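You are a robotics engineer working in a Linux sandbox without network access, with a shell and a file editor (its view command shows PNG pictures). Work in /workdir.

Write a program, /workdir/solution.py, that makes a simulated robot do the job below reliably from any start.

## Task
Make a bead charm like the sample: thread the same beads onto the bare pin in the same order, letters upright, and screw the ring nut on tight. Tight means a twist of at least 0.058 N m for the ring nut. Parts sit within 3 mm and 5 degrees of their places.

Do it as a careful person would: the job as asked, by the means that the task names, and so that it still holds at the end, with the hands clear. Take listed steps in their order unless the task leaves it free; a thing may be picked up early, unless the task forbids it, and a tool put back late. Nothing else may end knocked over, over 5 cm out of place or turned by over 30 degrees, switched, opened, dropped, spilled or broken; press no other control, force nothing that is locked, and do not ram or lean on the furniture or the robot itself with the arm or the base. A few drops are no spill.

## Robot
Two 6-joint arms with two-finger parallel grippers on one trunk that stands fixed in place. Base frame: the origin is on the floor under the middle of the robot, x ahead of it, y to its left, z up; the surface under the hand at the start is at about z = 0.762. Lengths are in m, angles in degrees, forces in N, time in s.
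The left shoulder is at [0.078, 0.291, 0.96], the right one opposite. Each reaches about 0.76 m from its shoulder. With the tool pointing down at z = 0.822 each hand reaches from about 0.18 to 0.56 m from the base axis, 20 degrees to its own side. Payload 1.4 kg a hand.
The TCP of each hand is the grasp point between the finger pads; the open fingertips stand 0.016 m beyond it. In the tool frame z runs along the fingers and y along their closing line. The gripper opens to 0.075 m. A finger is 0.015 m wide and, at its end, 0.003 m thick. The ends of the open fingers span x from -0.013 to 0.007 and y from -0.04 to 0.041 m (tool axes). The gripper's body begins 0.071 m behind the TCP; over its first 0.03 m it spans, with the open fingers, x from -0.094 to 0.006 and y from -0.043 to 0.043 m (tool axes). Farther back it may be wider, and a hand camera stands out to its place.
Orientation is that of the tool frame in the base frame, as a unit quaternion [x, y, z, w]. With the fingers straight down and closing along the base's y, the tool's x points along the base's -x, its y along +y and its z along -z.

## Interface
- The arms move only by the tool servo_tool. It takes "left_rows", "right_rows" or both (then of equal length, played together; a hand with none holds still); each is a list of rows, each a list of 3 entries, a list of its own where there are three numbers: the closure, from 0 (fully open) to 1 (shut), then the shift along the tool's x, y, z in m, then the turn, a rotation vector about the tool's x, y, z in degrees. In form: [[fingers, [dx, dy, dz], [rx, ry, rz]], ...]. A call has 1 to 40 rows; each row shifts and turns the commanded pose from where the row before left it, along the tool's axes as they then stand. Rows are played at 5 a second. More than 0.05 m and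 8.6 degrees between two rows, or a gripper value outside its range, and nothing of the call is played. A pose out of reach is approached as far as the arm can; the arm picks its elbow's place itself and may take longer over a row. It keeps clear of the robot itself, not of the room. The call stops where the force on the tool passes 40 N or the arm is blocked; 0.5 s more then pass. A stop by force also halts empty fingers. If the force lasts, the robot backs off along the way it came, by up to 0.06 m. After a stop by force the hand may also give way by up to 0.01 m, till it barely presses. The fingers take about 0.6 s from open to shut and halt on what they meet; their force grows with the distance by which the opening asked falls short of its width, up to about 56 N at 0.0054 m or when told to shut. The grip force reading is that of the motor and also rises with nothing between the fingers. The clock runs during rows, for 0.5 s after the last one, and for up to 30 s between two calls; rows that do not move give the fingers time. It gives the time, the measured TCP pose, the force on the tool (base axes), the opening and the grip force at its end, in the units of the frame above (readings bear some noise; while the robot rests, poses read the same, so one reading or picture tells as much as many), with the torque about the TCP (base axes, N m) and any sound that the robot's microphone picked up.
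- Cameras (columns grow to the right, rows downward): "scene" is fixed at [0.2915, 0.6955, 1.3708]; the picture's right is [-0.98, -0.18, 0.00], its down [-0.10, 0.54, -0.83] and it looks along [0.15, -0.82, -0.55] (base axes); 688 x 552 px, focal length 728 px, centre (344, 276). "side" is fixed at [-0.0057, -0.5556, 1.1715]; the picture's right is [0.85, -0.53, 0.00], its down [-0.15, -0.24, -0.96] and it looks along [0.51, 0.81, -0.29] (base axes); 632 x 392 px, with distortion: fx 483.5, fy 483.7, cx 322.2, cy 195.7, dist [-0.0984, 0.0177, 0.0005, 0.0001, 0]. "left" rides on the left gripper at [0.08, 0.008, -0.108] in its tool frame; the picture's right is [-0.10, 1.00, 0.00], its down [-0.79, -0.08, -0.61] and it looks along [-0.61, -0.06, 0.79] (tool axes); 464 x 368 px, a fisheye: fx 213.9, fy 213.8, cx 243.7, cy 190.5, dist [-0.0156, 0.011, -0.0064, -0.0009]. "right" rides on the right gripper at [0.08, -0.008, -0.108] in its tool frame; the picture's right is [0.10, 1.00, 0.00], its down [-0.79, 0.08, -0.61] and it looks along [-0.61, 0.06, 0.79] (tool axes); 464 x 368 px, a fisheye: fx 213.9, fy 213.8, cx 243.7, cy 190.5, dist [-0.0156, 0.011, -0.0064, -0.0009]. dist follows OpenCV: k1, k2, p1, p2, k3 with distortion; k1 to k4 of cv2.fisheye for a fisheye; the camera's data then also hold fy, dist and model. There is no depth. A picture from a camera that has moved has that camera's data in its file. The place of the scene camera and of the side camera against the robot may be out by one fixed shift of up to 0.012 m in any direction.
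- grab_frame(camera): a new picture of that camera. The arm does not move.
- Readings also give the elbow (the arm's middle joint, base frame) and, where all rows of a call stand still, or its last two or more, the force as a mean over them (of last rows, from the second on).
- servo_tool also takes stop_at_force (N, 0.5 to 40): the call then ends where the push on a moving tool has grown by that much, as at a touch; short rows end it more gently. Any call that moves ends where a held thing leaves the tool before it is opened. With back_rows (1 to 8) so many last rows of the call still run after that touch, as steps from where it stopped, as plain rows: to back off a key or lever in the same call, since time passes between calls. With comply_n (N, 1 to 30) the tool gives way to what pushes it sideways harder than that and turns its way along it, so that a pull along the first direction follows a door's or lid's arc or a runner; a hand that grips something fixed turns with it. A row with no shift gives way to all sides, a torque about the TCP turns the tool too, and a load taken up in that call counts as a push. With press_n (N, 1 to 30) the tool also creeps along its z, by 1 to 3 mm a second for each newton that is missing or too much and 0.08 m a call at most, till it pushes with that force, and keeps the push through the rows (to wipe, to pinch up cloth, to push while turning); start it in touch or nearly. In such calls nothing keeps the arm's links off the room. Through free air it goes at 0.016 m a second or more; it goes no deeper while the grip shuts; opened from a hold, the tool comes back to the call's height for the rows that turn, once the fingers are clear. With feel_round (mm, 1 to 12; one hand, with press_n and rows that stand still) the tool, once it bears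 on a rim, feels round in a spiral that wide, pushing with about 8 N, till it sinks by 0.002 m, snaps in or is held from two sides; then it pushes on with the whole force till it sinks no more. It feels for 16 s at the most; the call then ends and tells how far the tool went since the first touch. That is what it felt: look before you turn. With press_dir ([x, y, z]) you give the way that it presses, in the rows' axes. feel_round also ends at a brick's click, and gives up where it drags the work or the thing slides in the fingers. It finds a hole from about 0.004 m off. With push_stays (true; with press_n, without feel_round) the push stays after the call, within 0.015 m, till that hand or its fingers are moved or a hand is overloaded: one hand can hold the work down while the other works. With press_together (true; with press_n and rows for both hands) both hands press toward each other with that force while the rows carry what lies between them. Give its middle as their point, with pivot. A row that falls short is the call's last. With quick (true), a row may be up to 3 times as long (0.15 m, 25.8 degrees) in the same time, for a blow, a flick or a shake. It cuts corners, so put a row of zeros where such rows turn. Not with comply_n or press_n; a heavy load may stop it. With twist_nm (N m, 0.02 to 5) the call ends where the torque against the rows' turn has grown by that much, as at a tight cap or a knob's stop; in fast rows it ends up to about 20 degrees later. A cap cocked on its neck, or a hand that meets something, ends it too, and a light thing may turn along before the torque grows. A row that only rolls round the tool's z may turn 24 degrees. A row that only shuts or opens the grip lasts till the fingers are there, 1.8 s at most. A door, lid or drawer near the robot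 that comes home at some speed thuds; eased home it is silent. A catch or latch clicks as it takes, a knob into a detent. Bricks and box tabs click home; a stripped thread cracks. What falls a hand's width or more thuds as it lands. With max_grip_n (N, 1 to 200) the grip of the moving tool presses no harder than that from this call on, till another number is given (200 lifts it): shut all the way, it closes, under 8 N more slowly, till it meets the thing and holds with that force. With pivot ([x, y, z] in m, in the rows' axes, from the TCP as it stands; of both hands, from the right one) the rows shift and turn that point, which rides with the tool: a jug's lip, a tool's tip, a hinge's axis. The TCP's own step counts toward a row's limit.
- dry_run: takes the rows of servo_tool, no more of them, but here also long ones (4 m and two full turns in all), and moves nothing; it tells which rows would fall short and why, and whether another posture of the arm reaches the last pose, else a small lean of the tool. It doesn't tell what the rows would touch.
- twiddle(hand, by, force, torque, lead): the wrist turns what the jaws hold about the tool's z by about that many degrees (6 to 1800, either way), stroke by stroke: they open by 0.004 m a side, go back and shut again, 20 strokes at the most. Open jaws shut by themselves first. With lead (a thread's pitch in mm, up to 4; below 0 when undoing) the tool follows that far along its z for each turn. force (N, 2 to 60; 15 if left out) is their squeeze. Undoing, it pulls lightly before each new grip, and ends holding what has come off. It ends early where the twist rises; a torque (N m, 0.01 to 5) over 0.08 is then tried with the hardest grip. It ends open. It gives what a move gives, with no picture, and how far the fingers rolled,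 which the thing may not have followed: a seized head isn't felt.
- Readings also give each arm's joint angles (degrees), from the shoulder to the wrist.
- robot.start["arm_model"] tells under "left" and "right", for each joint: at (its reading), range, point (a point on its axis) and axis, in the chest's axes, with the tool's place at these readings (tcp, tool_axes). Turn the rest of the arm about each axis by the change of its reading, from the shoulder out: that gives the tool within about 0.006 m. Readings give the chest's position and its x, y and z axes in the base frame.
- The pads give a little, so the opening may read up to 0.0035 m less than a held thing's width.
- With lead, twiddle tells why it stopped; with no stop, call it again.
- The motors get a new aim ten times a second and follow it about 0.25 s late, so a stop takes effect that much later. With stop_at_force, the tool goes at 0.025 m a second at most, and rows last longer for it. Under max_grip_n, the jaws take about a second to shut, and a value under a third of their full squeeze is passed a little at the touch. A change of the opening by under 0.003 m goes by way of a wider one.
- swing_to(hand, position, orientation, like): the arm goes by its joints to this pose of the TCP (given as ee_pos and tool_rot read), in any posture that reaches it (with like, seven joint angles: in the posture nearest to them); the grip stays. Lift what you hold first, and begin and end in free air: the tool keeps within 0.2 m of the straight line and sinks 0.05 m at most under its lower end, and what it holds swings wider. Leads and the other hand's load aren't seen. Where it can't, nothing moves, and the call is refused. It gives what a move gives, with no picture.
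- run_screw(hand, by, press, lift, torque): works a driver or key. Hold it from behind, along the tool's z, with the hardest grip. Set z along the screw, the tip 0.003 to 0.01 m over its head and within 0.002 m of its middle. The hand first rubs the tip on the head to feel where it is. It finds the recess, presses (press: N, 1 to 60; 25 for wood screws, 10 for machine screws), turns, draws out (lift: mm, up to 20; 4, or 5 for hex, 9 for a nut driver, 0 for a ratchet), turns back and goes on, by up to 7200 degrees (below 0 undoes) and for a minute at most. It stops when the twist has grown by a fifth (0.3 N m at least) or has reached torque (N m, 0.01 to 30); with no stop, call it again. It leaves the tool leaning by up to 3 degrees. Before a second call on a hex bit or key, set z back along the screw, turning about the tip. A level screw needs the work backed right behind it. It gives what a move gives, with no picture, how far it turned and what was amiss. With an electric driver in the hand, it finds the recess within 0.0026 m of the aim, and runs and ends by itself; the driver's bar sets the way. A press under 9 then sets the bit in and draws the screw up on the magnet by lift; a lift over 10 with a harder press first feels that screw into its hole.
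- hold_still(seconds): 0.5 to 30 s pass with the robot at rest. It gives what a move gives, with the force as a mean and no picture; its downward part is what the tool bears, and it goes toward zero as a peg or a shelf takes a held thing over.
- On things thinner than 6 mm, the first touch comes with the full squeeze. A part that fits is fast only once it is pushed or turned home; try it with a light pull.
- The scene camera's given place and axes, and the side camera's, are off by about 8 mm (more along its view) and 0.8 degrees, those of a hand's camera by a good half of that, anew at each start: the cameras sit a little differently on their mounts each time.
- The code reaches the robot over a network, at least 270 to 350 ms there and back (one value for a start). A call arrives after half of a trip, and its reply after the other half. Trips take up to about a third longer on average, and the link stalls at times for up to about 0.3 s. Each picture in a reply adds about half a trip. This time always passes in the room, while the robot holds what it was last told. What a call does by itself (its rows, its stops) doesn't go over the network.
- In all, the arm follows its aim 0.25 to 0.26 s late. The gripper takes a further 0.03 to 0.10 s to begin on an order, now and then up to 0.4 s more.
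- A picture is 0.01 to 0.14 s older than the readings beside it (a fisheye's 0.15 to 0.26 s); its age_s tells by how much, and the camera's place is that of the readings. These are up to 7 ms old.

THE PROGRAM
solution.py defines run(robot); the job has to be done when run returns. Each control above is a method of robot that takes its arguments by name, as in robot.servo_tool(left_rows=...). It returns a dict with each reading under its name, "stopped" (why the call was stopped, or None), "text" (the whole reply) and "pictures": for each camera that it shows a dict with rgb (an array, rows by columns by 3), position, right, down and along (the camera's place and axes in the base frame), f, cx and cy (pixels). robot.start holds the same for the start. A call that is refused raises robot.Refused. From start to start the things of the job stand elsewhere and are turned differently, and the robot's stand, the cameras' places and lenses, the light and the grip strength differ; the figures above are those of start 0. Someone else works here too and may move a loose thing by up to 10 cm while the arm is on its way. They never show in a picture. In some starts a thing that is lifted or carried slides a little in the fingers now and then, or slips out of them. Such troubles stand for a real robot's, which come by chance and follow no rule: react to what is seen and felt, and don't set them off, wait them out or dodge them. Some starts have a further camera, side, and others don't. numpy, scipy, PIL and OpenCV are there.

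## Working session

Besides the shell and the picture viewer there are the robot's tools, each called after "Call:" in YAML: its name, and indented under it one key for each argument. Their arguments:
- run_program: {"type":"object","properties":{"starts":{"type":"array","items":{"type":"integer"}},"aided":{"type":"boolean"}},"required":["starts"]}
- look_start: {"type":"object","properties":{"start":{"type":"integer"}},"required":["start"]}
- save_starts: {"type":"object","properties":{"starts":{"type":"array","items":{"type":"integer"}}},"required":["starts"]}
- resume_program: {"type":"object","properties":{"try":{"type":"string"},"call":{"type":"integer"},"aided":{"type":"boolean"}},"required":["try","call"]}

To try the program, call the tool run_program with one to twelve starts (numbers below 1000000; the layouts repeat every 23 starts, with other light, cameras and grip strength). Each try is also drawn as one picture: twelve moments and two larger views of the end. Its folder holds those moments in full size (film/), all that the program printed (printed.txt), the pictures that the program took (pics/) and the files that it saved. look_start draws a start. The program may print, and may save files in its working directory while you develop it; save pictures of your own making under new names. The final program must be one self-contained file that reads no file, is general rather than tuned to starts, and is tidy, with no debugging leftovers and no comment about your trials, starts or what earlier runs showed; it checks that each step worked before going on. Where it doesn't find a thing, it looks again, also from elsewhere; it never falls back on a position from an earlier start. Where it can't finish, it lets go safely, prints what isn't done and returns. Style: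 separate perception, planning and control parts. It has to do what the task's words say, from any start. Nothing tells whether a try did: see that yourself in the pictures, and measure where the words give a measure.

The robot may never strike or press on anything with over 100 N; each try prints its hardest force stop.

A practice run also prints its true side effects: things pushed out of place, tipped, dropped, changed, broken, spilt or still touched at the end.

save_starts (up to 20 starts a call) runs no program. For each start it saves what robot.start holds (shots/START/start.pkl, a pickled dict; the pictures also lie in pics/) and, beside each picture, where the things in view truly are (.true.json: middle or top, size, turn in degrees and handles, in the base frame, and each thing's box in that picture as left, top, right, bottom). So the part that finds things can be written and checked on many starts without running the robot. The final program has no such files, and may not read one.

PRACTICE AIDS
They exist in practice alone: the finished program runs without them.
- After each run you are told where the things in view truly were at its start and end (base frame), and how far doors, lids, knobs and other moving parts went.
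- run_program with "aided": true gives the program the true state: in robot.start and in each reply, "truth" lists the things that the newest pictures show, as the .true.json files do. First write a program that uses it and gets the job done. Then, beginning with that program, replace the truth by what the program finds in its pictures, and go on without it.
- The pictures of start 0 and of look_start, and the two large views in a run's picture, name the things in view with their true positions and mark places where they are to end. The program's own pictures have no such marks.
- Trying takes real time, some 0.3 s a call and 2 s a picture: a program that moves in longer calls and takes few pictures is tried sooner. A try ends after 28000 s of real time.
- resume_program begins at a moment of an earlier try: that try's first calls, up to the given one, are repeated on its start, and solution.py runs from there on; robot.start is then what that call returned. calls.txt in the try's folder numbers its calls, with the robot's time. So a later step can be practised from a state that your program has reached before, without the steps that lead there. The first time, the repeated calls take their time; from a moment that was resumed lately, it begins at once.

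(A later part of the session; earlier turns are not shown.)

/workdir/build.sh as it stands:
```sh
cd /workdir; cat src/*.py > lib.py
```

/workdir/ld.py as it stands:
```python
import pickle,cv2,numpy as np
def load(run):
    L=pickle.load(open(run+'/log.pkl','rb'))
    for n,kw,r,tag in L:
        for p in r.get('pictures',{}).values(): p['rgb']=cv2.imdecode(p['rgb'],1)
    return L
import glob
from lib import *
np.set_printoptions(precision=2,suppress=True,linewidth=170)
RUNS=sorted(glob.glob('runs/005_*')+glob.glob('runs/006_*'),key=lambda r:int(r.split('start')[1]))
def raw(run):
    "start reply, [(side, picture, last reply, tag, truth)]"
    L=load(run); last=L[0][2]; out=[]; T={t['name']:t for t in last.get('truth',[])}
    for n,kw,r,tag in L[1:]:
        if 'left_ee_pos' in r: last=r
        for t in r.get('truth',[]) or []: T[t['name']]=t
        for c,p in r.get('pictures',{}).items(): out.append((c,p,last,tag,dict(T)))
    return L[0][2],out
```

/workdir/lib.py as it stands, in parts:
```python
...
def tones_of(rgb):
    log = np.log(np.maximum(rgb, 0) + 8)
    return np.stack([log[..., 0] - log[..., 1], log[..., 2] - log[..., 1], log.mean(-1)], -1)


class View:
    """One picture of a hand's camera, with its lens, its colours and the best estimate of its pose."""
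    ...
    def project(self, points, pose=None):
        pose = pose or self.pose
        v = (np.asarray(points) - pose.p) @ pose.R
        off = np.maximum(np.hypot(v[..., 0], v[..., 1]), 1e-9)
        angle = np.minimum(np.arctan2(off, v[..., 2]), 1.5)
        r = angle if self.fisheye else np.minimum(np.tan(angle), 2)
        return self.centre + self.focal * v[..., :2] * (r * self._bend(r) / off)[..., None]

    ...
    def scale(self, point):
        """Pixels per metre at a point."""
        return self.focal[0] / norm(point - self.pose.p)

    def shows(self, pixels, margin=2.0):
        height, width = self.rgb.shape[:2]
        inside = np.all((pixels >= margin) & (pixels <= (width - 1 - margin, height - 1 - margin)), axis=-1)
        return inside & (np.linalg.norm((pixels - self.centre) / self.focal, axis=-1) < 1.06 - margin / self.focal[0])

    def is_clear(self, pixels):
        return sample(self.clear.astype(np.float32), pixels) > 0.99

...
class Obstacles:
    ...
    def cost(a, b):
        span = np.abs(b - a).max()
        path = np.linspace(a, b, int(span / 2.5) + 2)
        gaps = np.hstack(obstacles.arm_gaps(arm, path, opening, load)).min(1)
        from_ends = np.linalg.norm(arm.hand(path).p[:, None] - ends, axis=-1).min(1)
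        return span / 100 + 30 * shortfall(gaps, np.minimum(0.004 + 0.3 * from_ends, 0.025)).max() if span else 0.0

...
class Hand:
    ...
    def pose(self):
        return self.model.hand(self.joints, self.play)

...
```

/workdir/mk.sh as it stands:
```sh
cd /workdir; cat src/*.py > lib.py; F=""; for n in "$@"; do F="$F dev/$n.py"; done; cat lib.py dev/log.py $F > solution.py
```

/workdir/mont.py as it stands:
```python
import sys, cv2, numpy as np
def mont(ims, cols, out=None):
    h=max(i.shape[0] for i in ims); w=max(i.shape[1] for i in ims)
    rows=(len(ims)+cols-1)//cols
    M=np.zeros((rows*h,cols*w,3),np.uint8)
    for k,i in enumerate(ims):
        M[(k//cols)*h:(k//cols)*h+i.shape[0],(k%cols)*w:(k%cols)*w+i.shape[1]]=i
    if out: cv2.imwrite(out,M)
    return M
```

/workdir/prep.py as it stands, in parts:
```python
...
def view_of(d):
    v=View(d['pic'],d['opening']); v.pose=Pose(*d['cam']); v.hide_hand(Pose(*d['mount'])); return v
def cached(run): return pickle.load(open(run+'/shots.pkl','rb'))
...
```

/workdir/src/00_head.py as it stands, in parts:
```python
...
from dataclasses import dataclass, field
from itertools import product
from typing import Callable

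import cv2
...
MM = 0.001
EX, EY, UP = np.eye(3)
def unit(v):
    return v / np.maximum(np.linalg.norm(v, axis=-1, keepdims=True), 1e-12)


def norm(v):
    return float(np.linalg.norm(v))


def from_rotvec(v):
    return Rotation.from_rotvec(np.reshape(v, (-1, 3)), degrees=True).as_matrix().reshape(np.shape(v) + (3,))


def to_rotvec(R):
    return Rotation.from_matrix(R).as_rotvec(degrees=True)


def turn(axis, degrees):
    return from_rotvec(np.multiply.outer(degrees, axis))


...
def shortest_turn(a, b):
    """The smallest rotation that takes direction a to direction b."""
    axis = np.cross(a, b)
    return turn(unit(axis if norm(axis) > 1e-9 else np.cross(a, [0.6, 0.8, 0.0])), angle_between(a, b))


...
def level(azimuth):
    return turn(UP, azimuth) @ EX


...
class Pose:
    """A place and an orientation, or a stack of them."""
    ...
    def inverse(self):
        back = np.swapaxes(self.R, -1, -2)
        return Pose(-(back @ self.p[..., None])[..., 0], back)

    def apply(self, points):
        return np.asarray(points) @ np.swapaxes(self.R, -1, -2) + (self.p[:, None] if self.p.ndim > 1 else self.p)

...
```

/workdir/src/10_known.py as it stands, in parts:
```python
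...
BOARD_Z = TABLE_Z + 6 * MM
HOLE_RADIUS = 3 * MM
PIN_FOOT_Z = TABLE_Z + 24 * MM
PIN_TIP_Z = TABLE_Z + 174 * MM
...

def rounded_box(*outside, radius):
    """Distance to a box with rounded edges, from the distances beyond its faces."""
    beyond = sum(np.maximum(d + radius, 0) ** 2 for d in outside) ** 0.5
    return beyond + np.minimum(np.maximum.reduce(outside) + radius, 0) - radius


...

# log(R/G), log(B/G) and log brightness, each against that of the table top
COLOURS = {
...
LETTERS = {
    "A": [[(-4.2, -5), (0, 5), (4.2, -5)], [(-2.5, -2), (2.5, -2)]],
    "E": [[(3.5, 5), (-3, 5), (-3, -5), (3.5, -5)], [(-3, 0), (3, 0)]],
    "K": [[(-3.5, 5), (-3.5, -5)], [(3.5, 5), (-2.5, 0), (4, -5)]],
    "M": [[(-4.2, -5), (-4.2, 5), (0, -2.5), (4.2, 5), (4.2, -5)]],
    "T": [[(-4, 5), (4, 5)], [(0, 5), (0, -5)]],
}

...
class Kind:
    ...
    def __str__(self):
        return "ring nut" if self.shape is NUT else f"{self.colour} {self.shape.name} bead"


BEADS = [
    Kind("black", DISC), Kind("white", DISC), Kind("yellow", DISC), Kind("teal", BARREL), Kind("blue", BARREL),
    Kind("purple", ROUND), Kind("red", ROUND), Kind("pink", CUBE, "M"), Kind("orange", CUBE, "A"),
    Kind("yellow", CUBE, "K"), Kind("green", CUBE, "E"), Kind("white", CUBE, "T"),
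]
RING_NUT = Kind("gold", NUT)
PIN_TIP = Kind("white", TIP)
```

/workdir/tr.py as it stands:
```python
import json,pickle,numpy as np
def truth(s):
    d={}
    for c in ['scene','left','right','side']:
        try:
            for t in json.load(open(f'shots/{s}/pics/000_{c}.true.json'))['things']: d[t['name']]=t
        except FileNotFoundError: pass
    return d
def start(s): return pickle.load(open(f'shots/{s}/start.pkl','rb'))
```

```bash
cd /workdir && cat > v1.py <<'E'
from prep import *
from mont import mont
S=cached('runs/013_start4')
print([(i,d['tag']) for i,d in enumerate(S)][:60])
idx=[1,2,4,8,10,11]
mont([cv2.cvtColor(np.asarray(S[i]['pic']['rgb']),cv2.COLOR_RGB2BGR) for i in idx],3,'v/a.png')
E
python v1.py; python - <<'E'
import sys; sys.path.insert(0,'/workdir')
import os; os.chdir('/workdir')
from tr import *
for s in range(23):
    T=truth(s)
    print(s,' | '.join('%s t%s z%.0f'%(n.replace(' bead',''),t['tilt'],t['centre'][2]*1e3) for n,t in T.items() if t['tilt'] not in (0,None) ))
print(truth(0).keys())
E
```

```text
[(0, 'survey'), (1, 'survey'), (2, 'survey'), (3, 'survey'), (4, 'survey'), (5, 'survey'), (6, 'survey'), (7, 'survey'), (8, 'survey'), (9, 'survey'), (10, 'survey'), (11, 'survey'), (12, 'look black disc bead'), (13, 'near black disc bead'), (14, 'down black disc bead'), (15, 'grip black disc bead'), (16, 'lift black disc bead'), (17, 'over black disc bead'), (18, 'hover black disc bead'), (19, 'hover black disc bead'), (20, 'peck black disc bead'), (21, 'in black disc bead'), (22, 'release black disc bead'), (23, 'release black disc bead'), (24, 'look teal barrel bead'), (25, 'near teal barrel bead'), (26, 'down teal barrel bead'), (27, 'grip teal barrel bead'), (28, 'lift teal barrel bead'), (29, 'over teal barrel bead'), (30, 'hover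 teal barrel bead'), (31, 'hover teal barrel bead'), (32, 'peck teal barrel bead'), (33, 'in teal barrel bead'), (34, 'release teal barrel bead'), (35, 'release teal barrel bead'), (36, 'look green letter bead'), (37, 'near green letter bead'), (38, 'down green letter bead'), (39, 'grip green letter bead'), (40, 'lift green letter bead'), (41, 'over green letter bead'), (42, 'hover green letter bead'), (43, 'hover green letter bead'), (44, 'peck green letter bead'), (45, 'hover green letter bead'), (46, 'hover green letter bead'), (47, 'peck green letter bead'), (48, 'in green letter bead'), (49, 'release green letter bead'), (50, 'release green letter bead'), (51, 'look yellow letter bead'), (52, 'near yellow letter bead'), (53, 'down yellow letter bead'), (54, 'grip yellow letter bead'), (55, 'lift yellow letter bead'), (56, 'over yellow letter bead'), (57, 'hover yellow letter bead'), (58, 'hover yellow letter bead'), (59, 'peck yellow letter bead')]
0 
1 
2 
3 
4 
5 orange letter t20 z774
6 
7 
8 black disc t35 z772
9 yellow letter t90 z771 | white disc t24 z771
10 
11 yellow letter t22 z775 | orange letter t90 z771
12 orange letter t20 z775
13 orange letter t22 z774
14 
15 green letter t19 z774 | white disc t35 z772
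16 
17 
18 
19 pink letter t15 z773
20 
21 
22 pink letter t90 z771
dict_keys(['black disc bead', 'teal barrel bead', 'green letter bead', 'yellow letter bead', 'orange letter bead', 'pink letter bead', 'white disc bead', 'purple round bead', 'ring nut', 'yellow disc bead', 'red round bead', 'charm pin', 'bead board', 'white letter bead', 'blue barrel bead', 'sample charm'])
```

View /workdir/v/a.png

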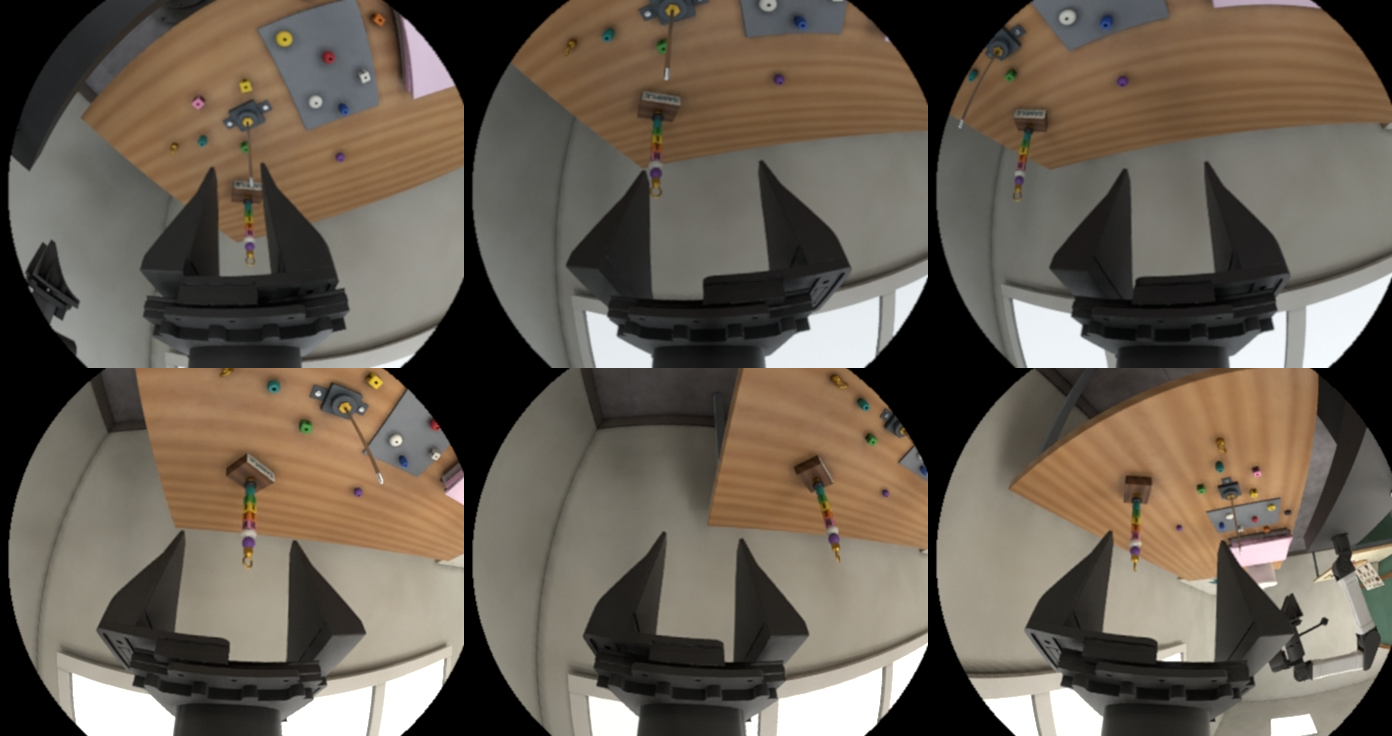

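```bash
cd /workdir && cat > v1.py <<'E'
from prep import *
from mont import mont
S=cached('runs/013_start4')
names=['black disc bead','teal barrel bead','green letter bead','yellow letter bead','orange letter bead','pink letter bead','white disc bead','purple round bead','ring nut']
ims=[]
for tag in ['look','lift','over','hover']:
  for n in names:
    d=[d for d in S if d['tag']==tag+' '+n]
    if not d: ims.append(np.zeros((10,10,3),np.uint8)); continue
    d=d[0]; v=view_of(d); c=v.project(np.array(d['T'][n]['centre'])).astype(int)
    if tag in('over',): c[1]-=16
    if tag in('hover',): c[1]-=8
    im=cv2.cvtColor(np.asarray(d['pic']['rgb']),cv2.COLOR_RGB2BGR)[max(c[1]-42,0):c[1]+42,c[0]-28:c[0]+28][::-1,::-1]
    ims.append(cv2.resize(im,None,fx=3,fy=3,interpolation=cv2.INTER_CUBIC))
mont(ims,9,'v/a.png')
print([ (n,S[-1]['T'][n]['yaw']) for n in names+['charm pin','sample charm']])
for n in names[2:6]: print(n,[(d['tag'].split()[0],d['T'][n]['yaw']) for d in S if d['tag'].endswith(n)][-5:])
E
python v1.py
```

```text
[('black disc bead', 174.0), ('teal barrel bead', -101.0), ('green letter bead', -40.0), ('yellow letter bead', -49.0), ('orange letter bead', -131.0), ('pink letter bead', -132.0), ('white disc bead', -145.0), ('purple round bead', -142.0), ('ring nut', 140.0), ('charm pin', -90.0), ('sample charm', -127.0)]
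green letter bead [('hover', -40.0), ('peck', -40.0), ('in', -40.0), ('release', -40.0), ('release', -40.0)]
yellow letter bead [('hover', -40.0), ('peck', -40.0), ('in', -39.0), ('release', -49.0), ('release', -49.0)]
orange letter bead [('hover', -129.0), ('peck', -130.0), ('in', -130.0), ('release', -131.0), ('release', -131.0)]
pink letter bead [('hover', -130.0), ('peck', -130.0), ('in', -130.0), ('release', -132.0), ('release', -132.0)]
```

View /workdir/v/a.png

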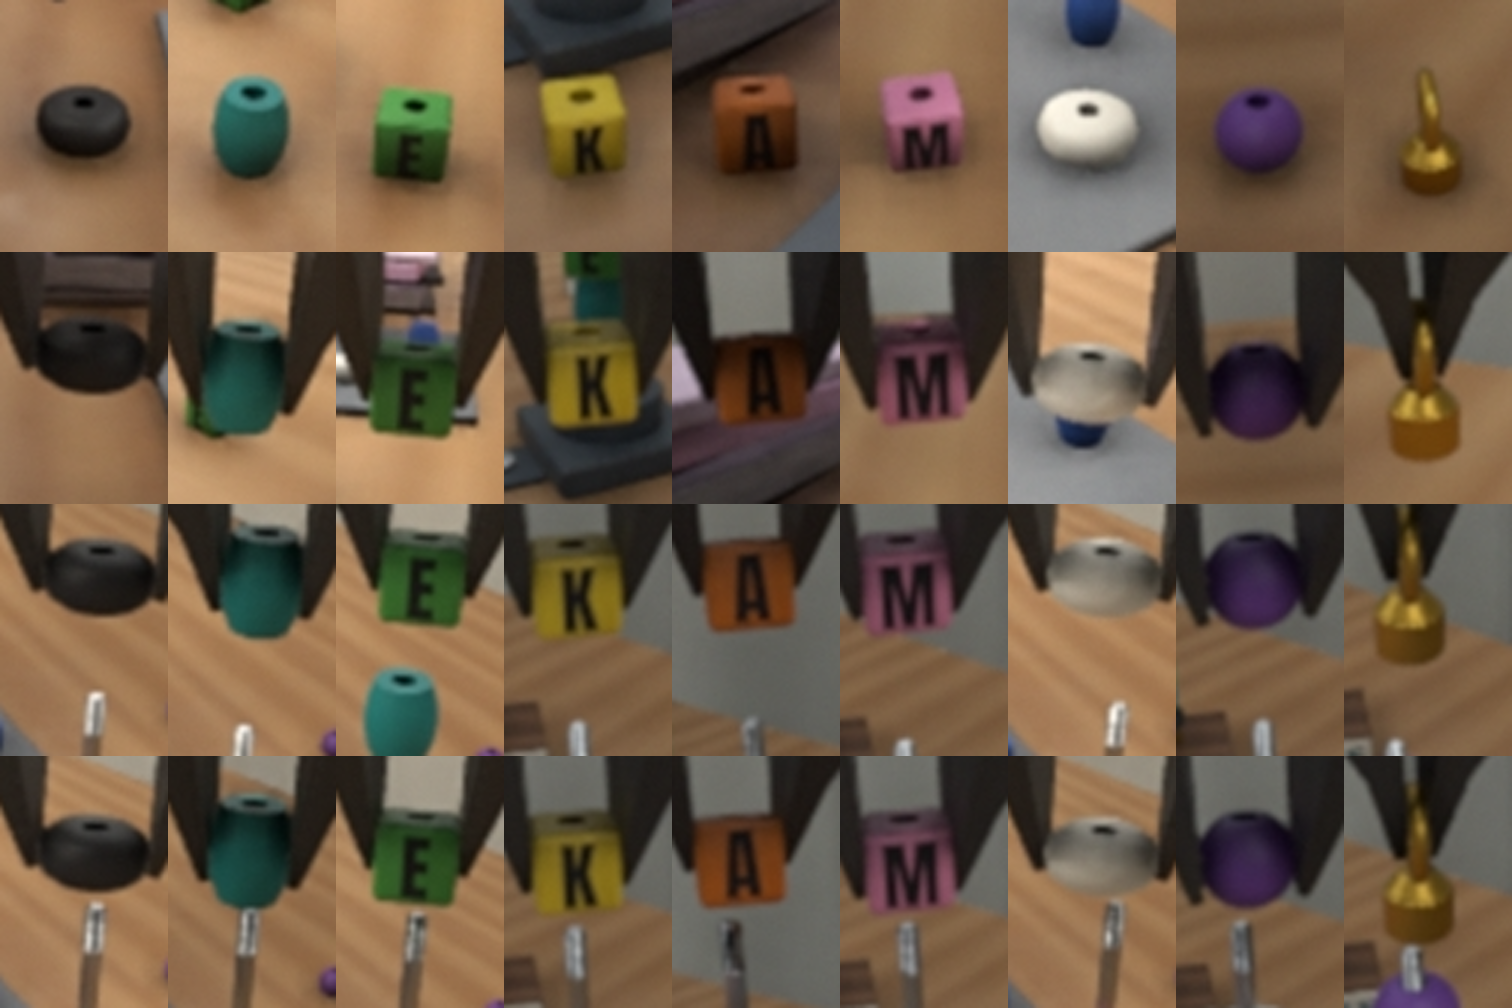

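```bash
cd /workdir && python - <<'E'
s=open('src/10_known.py').read()
a=s.index('def rounded_box'); b=s.index('# log(R/G)')
new='''HOLE_RADIUS = 2.6 * MM
LETTER_STROKE = 2.0 * MM


def lathe(profile, count=20):
    """Points on a body of revolution, from pairs of radius and height in mm."""
    radii, heights = np.transpose(profile)
    return MM * (level(np.arange(count) * 360 / count) * radii[:, None, None] + heights[:, None, None] * UP).reshape(-1, 3)


def bulge(radius, end_radius, height, power):
    """The profile of a bead that swells from its flat ends to its full radius."""
    angles = np.linspace(-np.pi / 2, np.pi / 2, 11)
    return np.c_[end_radius + (radius - end_radius) * np.cos(angles).clip(0) ** power, height / 2 * np.sin(angles)]


@dataclass(frozen=True, eq=False)
class Shape:
    """A part's form about its middle, with z along its hole: convex pieces, and the middle line of a wire."""
    name: str
    height: float
    width: float
    pieces: tuple
    wire: np.ndarray = None

    @cached_property
    def points(self):
        if self.wire is None:
            return np.vstack(self.pieces)
        return np.vstack([*self.pieces, (self.wire[:, None] + WIRE_RADIUS * np.r_[np.eye(3), -np.eye(3)]).reshape(-1, 3)])

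    @cached_property
    def radius(self):
        return np.linalg.norm(self.points, axis=1).max()

    def reach(self, direction):
        """How far the part extends from its middle in a direction given in its own axes."""
        return (direction @ self.points.T).max(-1)


RING_MIDDLE, RING_RADIUS, WIRE_RADIUS = 6.2 * MM * UP, 9.3 * MM, 2 * MM
DISC = Shape("disc", 12 * MM, 26 * MM, (lathe(bulge(13, 6, 12, 1)),))
ROUND = Shape("round", 19 * MM, 22 * MM, (lathe(bulge(11, 5.5, 19, 1.4)),))
BARREL = Shape("barrel", 22 * MM, 19 * MM, (lathe(bulge(9.5, 6.5, 22, 2)),))
CUBE = Shape("letter", 18 * MM, 18 * MM, (MM * np.array([np.multiply(corner, 8 + face) for face in np.eye(3)
                                                          for corner in product((-1, 1), repeat=3)]),))
NUT = Shape("nut", 35 * MM, 23 * MM, (lathe([(8, -17.5), (8, -8)]), lathe([(8, -8), (3.5, -3)])),
            RING_MIDDLE + RING_RADIUS * turn(EY, np.arange(0, 360, 9)) @ EX)
TIP = Shape("tip", 0.0, 5 * MM, (lathe([(1.5, 0), (2.4, -1), (2.4, -12)]), lathe([(2.4, -12), (2.4, -30)])))

'''
s=s[:a]+new+s[b:]
s=s.replace('HOLE_RADIUS = 3 * MM\n','')
s=s.replace('''    "A": [[(-4.2, -5), (0, 5), (4.2, -5)], [(-2.5, -2), (2.5, -2)]],
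    "E": [[(3.5, 5), (-3, 5), (-3, -5), (3.5, -5)], [(-3, 0), (3, 0)]],
    "K": [[(-3.5, 5), (-3.5, -5)], [(3.5, 5), (-2.5, 0), (4, -5)]],
    "M": [[(-4.2, -5), (-4.2, 5), (0, -2.5), (4.2, 5), (4.2, -5)]],
    "T": [[(-4, 5), (4, 5)], [(0, 5), (0, -5)]],
''','''    "A": [(-3, -6.5, -0.3, 6.5), (3, -6.5, 0.3, 6.5), (-2, -3, 2, -3)],
    "E": [(-2, -6.5, -2, 6.5), (-2, 5.7, 3, 5.7), (-2, 0, 2.2, 0), (-2, -5.7, 3, -5.7)],
    "K": [(-2.5, -6.5, -2.5, 6.5), (-2, -1, 2.5, 6.5), (-0.3, 1, 2.8, -6.5)],
    "M": [(-4.3, -6.5, -4.3, 6.5), (4.3, -6.5, 4.3, 6.5), (-3.3, 6.5, 0, -6.5), (3.3, 6.5, 0, -6.5)],
    "T": [(-3.3, 5.7, 3.3, 5.7), (0, 6, 0, -6.5)],
''')
s=s.replace('''        return "ring nut" if self.shape is NUT else f"{self.colour} {self.shape.name} bead"
''','''        return "ring nut" if self.shape is NUT else f"{self.colour} {self.shape.name} bead"

    @cached_property
    def marks(self):
        """Holes, faces and letters, each as an outward normal and a stack of flat convex polygons."""
        if self.shape is TIP:
            return []
        hole = lathe([(HOLE_RADIUS / MM, 0)], 10)[None]
        marks = [(end * UP, hole + end * self.shape.height / 2 * UP) for end in (-1, 1)[:1 if self.shape is NUT else 2]]
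        if self.letter:
            ends = MM * np.reshape(LETTERS[self.letter], (-1, 2, 2))
            aside = unit(ends[:, 1] - ends[:, 0])[:, None, ::-1] * (1, -1) * LETTER_STROKE / 2
            strokes = np.concatenate([ends + aside, ends[:, ::-1] - aside], axis=1)
            face = 8.6 * MM * np.array([[(-1, -1), (1, -1), (1, 1), (-1, 1)]])
            sides = turn(UP, np.arange(4) * 90.0)
            for polygons, turns in ((strokes, sides), (face, [*sides, *turn(EY, (-90, 90))])):
                marks += [(R @ EX, np.insert(polygons, 0, CUBE.width / 2, axis=-1) @ R.T) for R in turns]
        return marks
''')
open('src/10_known.py','w').write(s)
s=open('src/00_head.py').read()
s=s.replace('from itertools import product\nfrom typing import Callable\n','from functools import cached_property\nfrom itertools import product\n')
open('src/00_head.py','w').write(s)
E
cat > src/24_match.py <<'E'
# ======================================================================================
# Perception: a part's pose, by drawing the part and matching the drawing to a picture
# ======================================================================================

@dataclass(eq=False)
class Match:
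    """A fitted pose; `cost` ranks fits in one patch, `gain` is the share of the part's contrast that is explained."""
    kind: Kind
    pose: Pose
    cost: float
    gain: float
    tone: np.ndarray


class Patch:
    """The window of a picture in which a part is sought, with the ground behind the part filled in."""
    SOFTNESS = 0.45
    OUTLIER = 12.0
    NOISE = 40.0

    def __init__(self, view, centre, radius):
        self.view = view
        self.size = radius * view.scale(centre)
        self.middle = view.project(centre)
        limits = np.array(view.clear.shape[::-1]) - 1
        low, high = (np.clip(self.middle + side * (self.size + 7), 0, limits).astype(int) for side in (-1, 1))
        self.window = np.s_[low[1]:high[1] + 1, low[0]:high[0] + 1]
        self.grid = np.dstack(np.mgrid[self.window][::-1]).astype(np.float32)
        self.usable = view.shows(self.grid) & (np.linalg.norm(self.grid - self.middle, axis=-1) < self.size + 7)
        self.cut_out(np.linalg.norm(self.grid - self.middle, axis=-1) < self.size + 2)

    def cut_out(self, mask):
        """Match within the mask from now on, and take the ground from round it."""
        rgb = self.view.rgb[self.window]
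        nearest = ndimage.distance_transform_edt(mask | ~self.usable, return_distances=False, return_indices=True)
        ground = cv2.GaussianBlur(rgb[tuple(nearest)], (0, 0), 0.8)
        mask = mask & self.usable
        self.pixels, self.colours, self.ground = self.grid[mask], rgb[mask], ground[mask]
        u, v = ((self.pixels - self.middle) / self.size).T.astype(np.float32)
        self.shading = np.stack([np.ones_like(u), u, v, u * u, u * v, v * v], axis=1)

    def tighten(self, kind, pose, margin):
        self.cut_out(self._outside(kind.shape, pose, self.grid.reshape(-1, 2)).min(0).reshape(self.grid.shape[:2]) < margin)

    @staticmethod
    def _beyond(polygons, pixels):
        """How far each pixel lies outside each convex polygon, and the polygons' least widths."""
        normals = unit(np.roll(polygons, -1, axis=1) - polygons)[..., ::-1] * (1, -1)
        normals *= np.sign(np.sum((polygons - polygons.mean(1, keepdims=True)) * normals, axis=-1, keepdims=True))
        offsets = np.sum(polygons * normals, axis=-1, keepdims=True)
        widths = (offsets - normals @ polygons.transpose(0, 2, 1)).max(-1).min(-1)
        return (np.float32(normals) @ pixels.T - np.float32(offsets)).max(1), np.float32(widths)[:, None]

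    def _outside(self, shape, pose, pixels):
        """How far each pixel lies outside each piece of the shape."""
        outlines = [cv2.convexHull(np.float32(self.view.project(pose.apply(piece)))) for piece in shape.pieces]
        distances = [self._beyond(outline.reshape(1, -1, 2).astype(float), pixels)[0][0] for outline in outlines]
        if shape.wire is not None:
            x, y = np.float32(self.view.project(pose.apply(shape.wire))).T[..., None]
            nearest = np.sqrt(((x - pixels[:, 0]) ** 2 + (y - pixels[:, 1]) ** 2).min(0))
            distances.append(nearest - WIRE_RADIUS * self.view.scale(pose.p))
        return np.float32(distances)

    def _cover(self, outside):
        return 0.5 - 0.5 * np.tanh(outside / (2 * self.SOFTNESS))

    def _robust(self, errors):
        return errors * (1 + np.sum(errors ** 2, axis=1, keepdims=True) / self.OUTLIER ** 2) ** -0.25 / self.NOISE

    def _paint(self, kind, pose):
        """The part's cover of each pixel, and the picture as the drawing best gives it."""
        outside = self._outside(kind.shape, pose, self.pixels)
        cover, pieces = self._cover(outside.min(0)), self._cover(outside)
        pieces *= cover / (pieces.sum(0) + 1e-6)
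        layers = [piece[:, None] * self.shading for piece in pieces]
        eye = pose.inverse().apply(self.view.pose.p)
        for normal, polygons in kind.marks:
            if normal @ unit(eye - polygons[0, 0]) > 0.02:
                beyond, widths = self._beyond(self.view.project(pose.apply(polygons)), self.pixels)
                layers.append(np.minimum((self._cover(beyond) - self._cover(beyond + widths)).sum(0), 1)[:, None])
        layers = np.hstack(layers).astype(float)
        behind = (1 - cover)[:, None] * self.ground
        paints = np.linalg.solve(layers.T @ layers + 0.01 * np.eye(layers.shape[1]), layers.T @ (self.colours - behind))
        return cover, behind + layers @ paints

    def misfit(self, kind, pose):
        return self._robust(self.colours - self._paint(kind, pose)[1]).ravel()

    def refine(self, kind, guess, shift, tilt, spin, start=None, rounds=6):
        """Fit the pose, taking the guess as good to `shift` (along the base's axes), `tilt` and `spin`."""
        spread = np.r_[np.broadcast_to(shift, 3), tilt, tilt, spin]
        steps = np.diag([0.1 * MM] * 3 + [0.5] * 3)[spread > 0]

        def pose_at(change):
            return Pose(guess.p + change[:3], guess.R @ from_rotvec(change[3:]))

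        def errors(change):
            return np.r_[self.misfit(kind, pose_at(change)), change / np.maximum(spread, 1e-9)]

        change = np.r_[start.p - guess.p, to_rotvec(guess.R.T @ start.R)] * (spread > 0) if start else np.zeros(6)
        now = errors(change)
        for _ in range(rounds):
            slopes = np.stack([errors(change + one) - now for one in steps], axis=1)
            move = -np.linalg.solve(slopes.T @ slopes, slopes.T @ now) @ steps
            trials = [(errors(change + share * move), change + share * move) for share in (0.4, 1, 2.5)]
            better, moved = min(trials, key=lambda trial: trial[0] @ trial[0])
            settled = better @ better > now @ now - 0.05
            if better @ better < now @ now:
                now, change = better, moved
            if settled:
                break
        cover = self._paint(kind, pose_at(change))[0]
        bare = np.sum(self._robust(self.colours - self.ground) ** 2)
        tone = tones_of(cover ** 4 @ self.colours / (np.sum(cover ** 4) + 1e-6)) - self.view.wood_tone
        return Match(kind, pose_at(change), now @ now, 1 - now @ now / (bare + 1e-6), tone)


E
sh build.sh
cat > mt.py <<'E'
from prep import *
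from mont import mont
import time
KIND={str(k):k for k in BEADS+[RING_NUT]}
def tpose(t): return Pose(np.array(t['centre']),turn(UP,t['yaw']))
def fitp(v,k,g,shift=4*MM,tilt=10,spin=None):
    spin=(10 if k.shape in(CUBE,NUT) else 0) if spin is None else spin
    P=Patch(v,g.p,k.shape.radius+2*MM); P.tighten(k,g,4); m=P.refine(k,g,shift,tilt,spin)
    P.tighten(k,m.pose,2.2); m=P.refine(k,g,shift,tilt,spin,m.pose)
    return P,m
def show(P,m,z=3):
    a=P.view.rgb[P.window].copy(); b=a.copy(); ix=(P.pixels-P.grid[0,0]).astype(int); b[ix[:,1],ix[:,0]]=P._paint(m.kind,m.pose)[1]
    im=np.vstack([x[::-1,::-1] for x in (a,b,128+3*(a-b))])
    return cv2.resize(np.clip(im,0,255).astype(np.uint8)[...,::-1],(int(im.shape[1]*168/a.shape[0]),168*3),interpolation=cv2.INTER_CUBIC)
if __name__=='__main__':
  S=cached('runs/013_start4'); ims=[]
  for tag in ['look','hover']:
    for n,k in KIND.items():
        d=[d for d in S if d['tag']==tag+' '+n]
        if not d: continue
        d=d[0]; v=view_of(d); g=tpose(d['T'][n]); t=time.time(); P,m=fitp(v,k,g); ims.append(show(P,m))
        ray=shortest_turn(UP,v.pose.inverse().apply(g.p)).T@v.pose.R.T
        print(tag,n,ray@(m.pose.p-g.p)*1e3,to_rotvec(m.pose.R@g.R.T),'%.0f %.2f %.2fs'%(m.cost,m.gain,time.time()-t))
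  mont(ims,9,'v/a.png')
E
python mt.py
```

```text
look black disc bead [-1.    0.98  3.27] [1.37 0.45 0.  ] 25 0.95 0.11s
look white disc bead [ 0.33 -1.06  6.54] [ 4.4  -3.49 -0.  ] 45 0.94 0.05s
look teal barrel bead [-0.22 -1.51  4.07] [-2.69  2.32  0.  ] 63 0.91 0.04s
look purple round bead [-0.27 -2.12  1.74] [ 0.26 -3.56  0.  ] 14 0.95 0.07s
look pink letter bead [ 0.22  0.76 -1.4 ] [-5.78 -3.58  3.55] 72 0.83 0.09s
look orange letter bead [ 0.18 -0.03  5.92] [ 3.19 -0.03  3.73] 45 0.89 0.12s
look yellow letter bead [ 0.77 -0.74  0.14] [ 1.31 -0.99  4.68] 60 0.89 0.09s
look green letter bead [ 0.71 -2.53  3.36] [ 3.89 -0.23  0.03] 41 0.92 0.18s
look ring nut [-0.64 -0.45 -2.64] [1.91 2.26 0.04] 54 0.74 0.10s
hover black disc bead [-2.9   0.87  1.53] [ 2.18 -1.71 -0.  ] 61 0.93 0.08s
hover white disc bead [ 0.55  1.48 -1.46] [-18.32  -0.04  -0.  ] 94 0.62 0.07s
hover teal barrel bead [ 0.34 -0.03  9.05] [-6.96 -5.93  0.  ] 75 0.82 0.06s
hover purple round bead [ 2.16 -0.96  4.35] [ 0.94 -1.32 -0.  ] 46 0.89 0.08s
hover pink letter bead [ 1.18 -0.69 -0.89] [ 9.15  0.79 10.28] 231 0.53 0.19s
hover orange letter bead [ 1.22 -1.04  6.04] [ 2.25 -5.17 18.93] 172 0.72 0.24s
hover yellow letter bead [ 3.15 -1.35 -3.23] [3.96 0.77 7.2 ] 118 0.79 0.15s
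hover green letter bead [0.35 0.24 7.16] [1.13 2.03 6.65] 50 0.92 0.12s
hover ring nut [ 1.2   0.35 -5.34] [ 0.41 -6.87  1.79] 121 0.70 0.10s
```

View /workdir/v/a.png

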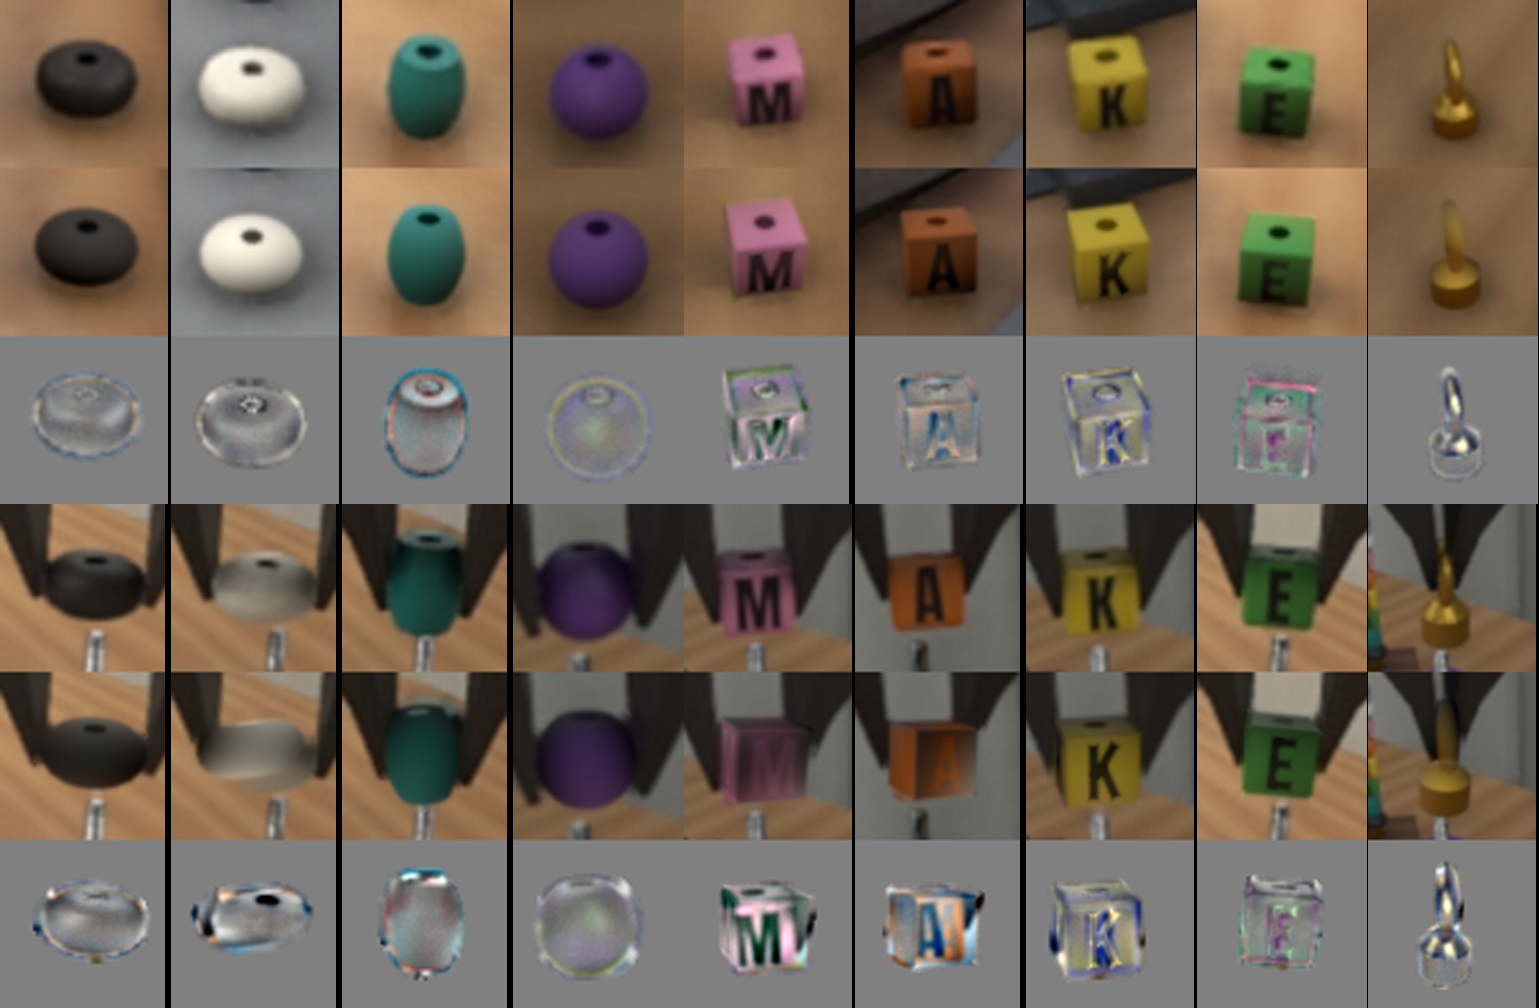

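```bash
cd /workdir && python - <<'E'
s=open('src/24_match.py').read()
s=s.replace('''    def refine(self''','''    def cost(self, kind, pose):
        return np.sum(self.misfit(kind, pose) ** 2)

    def scan(self, kind, pose, reach):
        """The pose, shifted across the line of sight by up to `reach` to where it fits best."""
        across = shortest_turn(UP, pose.p - self.view.pose.p).T[:2]
        stride = 2 / self.view.scale(pose.p)
        marks = np.arange(-(reach // stride), reach // stride + 1) * stride
        shifts = [shift @ across for shift in product(marks, repeat=2) if norm(shift) <= reach]
        return min(map(pose.shifted, shifts), key=lambda trial: self.cost(kind, trial))

    def refine(self''')
open('src/24_match.py','w').write(s)
s=open('mt.py').read()
s=s.replace("P=Patch(v,g.p,k.shape.radius+2*MM); P.tighten(k,g,4); m=P.refine(k,g,shift,tilt,spin)","P=Patch(v,g.p,k.shape.radius+5*MM); P.tighten(k,g,9); s=P.scan(k,g,4.5*MM); P.tighten(k,s,3.5); m=P.refine(k,g,shift,tilt,spin,s)")
s=s.replace("P.tighten(k,m.pose,2.2)","P.tighten(k,m.pose,2.6)")
open('mt.py','w').write(s)
E
sh build.sh
cat > cal0.py <<'E'
from mt import *
out=[]
for run in RUNS+['runs/008_start0','runs/013_start4']:
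    for i,d in enumerate(cached(run)):
        w=d['tag'].split()[0]
        if w not in('look','near','lift','over'): continue
        v=view_of(d)
        for n,k in KIND.items():
            t=d['T'].get(n)
            if not t or t['tilt']>5: continue
            g=tpose(t); held=w in('lift','over') and d['tag'].endswith(n)
            if g.p[2]>0.79 and not held: continue
            c=v.project(g.p); ring=c+22*level(np.arange(0,360,30.))[:,:2]
            if norm(g.p-v.pose.p)>0.19 or not v.shows(c,30) or not (held or v.is_clear(ring).all()): continue
            P,m=fitp(v,k,g,shift=8*MM)
            v2=View.__new__(View); v2.__dict__=dict(v.__dict__); 
            ray=shortest_turn(UP,v.pose.inverse().apply(g.p)).T@v.pose.R.T
            out.append(dict(run=run,i=i,n=n,held=held,p=m.pose.p,R=m.pose.R,gain=m.gain,cost=m.cost,e=ray@(m.pose.p-g.p)*1e3,own=d['tag'].endswith(n)))
pickle.dump(out,open('cal0.pkl','wb'))
for n in KIND:
  for held in (0,1):
    o=[x for x in out if x['n']==n and x['held']==held]
    if o: print(n,held,len(o),np.percentile([x['gain'] for x in o],[10,50]),np.median([x['e'] for x in o],0),1.5*np.median(np.abs([x['e']-np.median([x['e'] for x in o],0) for x in o]),0))
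E
time python cal0.py
```

```text
black disc bead 0 25 [0.88 0.94] [ 0.35 -0.25  1.35] [0.85 1.12 2.57]
black disc bead 1 5 [0.88 0.9 ] [0.2  0.5  2.22] [0.8  1.36 1.78]
white disc bead 0 35 [0.89 0.92] [ 0.1   0.09 -0.68] [0.59 0.6  3.95]
white disc bead 1 8 [0.66 0.74] [ 0.52 -1.11 -2.83] [1.35 0.28 3.13]
yellow disc bead 0 31 [0.9  0.92] [ 0.26  0.3  -2.87] [0.52 0.6  2.31]
teal barrel bead 0 27 [0.86 0.91] [-0.15 -0.57 -1.52] [0.59 0.9  4.16]
teal barrel bead 1 8 [0.82 0.82] [ 0.36 -0.99  6.11] [1.34 0.48 0.22]
blue barrel bead 0 9 [0.86 0.91] [ 0.25 -0.68 -4.32] [0.68 1.02 1.55]
purple round bead 0 26 [0.81 0.93] [ 0.02 -0.19  0.84] [0.66 1.17 3.78]
purple round bead 1 8 [0.89 0.9 ] [ 0.45 -0.37  4.13] [0.66 0.51 0.53]
red round bead 0 37 [0.92 0.94] [0.21 0.25 0.  ] [0.46 0.47 2.  ]
pink letter bead 0 28 [0.78 0.83] [ 0.79 -0.29  1.5 ] [0.91 0.77 3.62]
pink letter bead 1 8 [0.76 0.78] [ 3.24 -0.83  1.11] [1.35 0.4  1.39]
orange letter bead 0 17 [0.81 0.87] [-0.56 -0.08  2.17] [1.06 1.17 4.88]
orange letter bead 1 8 [0.75 0.8 ] [ 2.21 -0.71 -1.07] [1.03 0.39 0.92]
yellow letter bead 0 27 [0.82 0.85] [ 0.27 -0.16 -0.67] [0.53 0.96 2.54]
yellow letter bead 1 8 [0.76 0.78] [ 3.14 -1.29 -1.76] [0.91 0.35 1.48]
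green letter bead 0 31 [0.89 0.92] [ 0.01 -0.82  2.62] [1.16 1.16 1.78]
green letter bead 1 8 [0.87 0.88] [ 2.38 -0.72  0.83] [1.25 0.86 0.34]
white letter bead 0 19 [0.83 0.87] [ 0.4  -0.97 -1.81] [0.75 0.42 2.15]
ring nut 0 36 [0.68 0.74] [-0.06 -0.71  4.34] [0.75 1.33 3.59]
ring nut 1 8 [0.53 0.57] [  0.97   2.34 -15.19] [1.19 0.46 4.  ]
real	1m13.997s
user	1m11.746s
sys	0m3.440s
```

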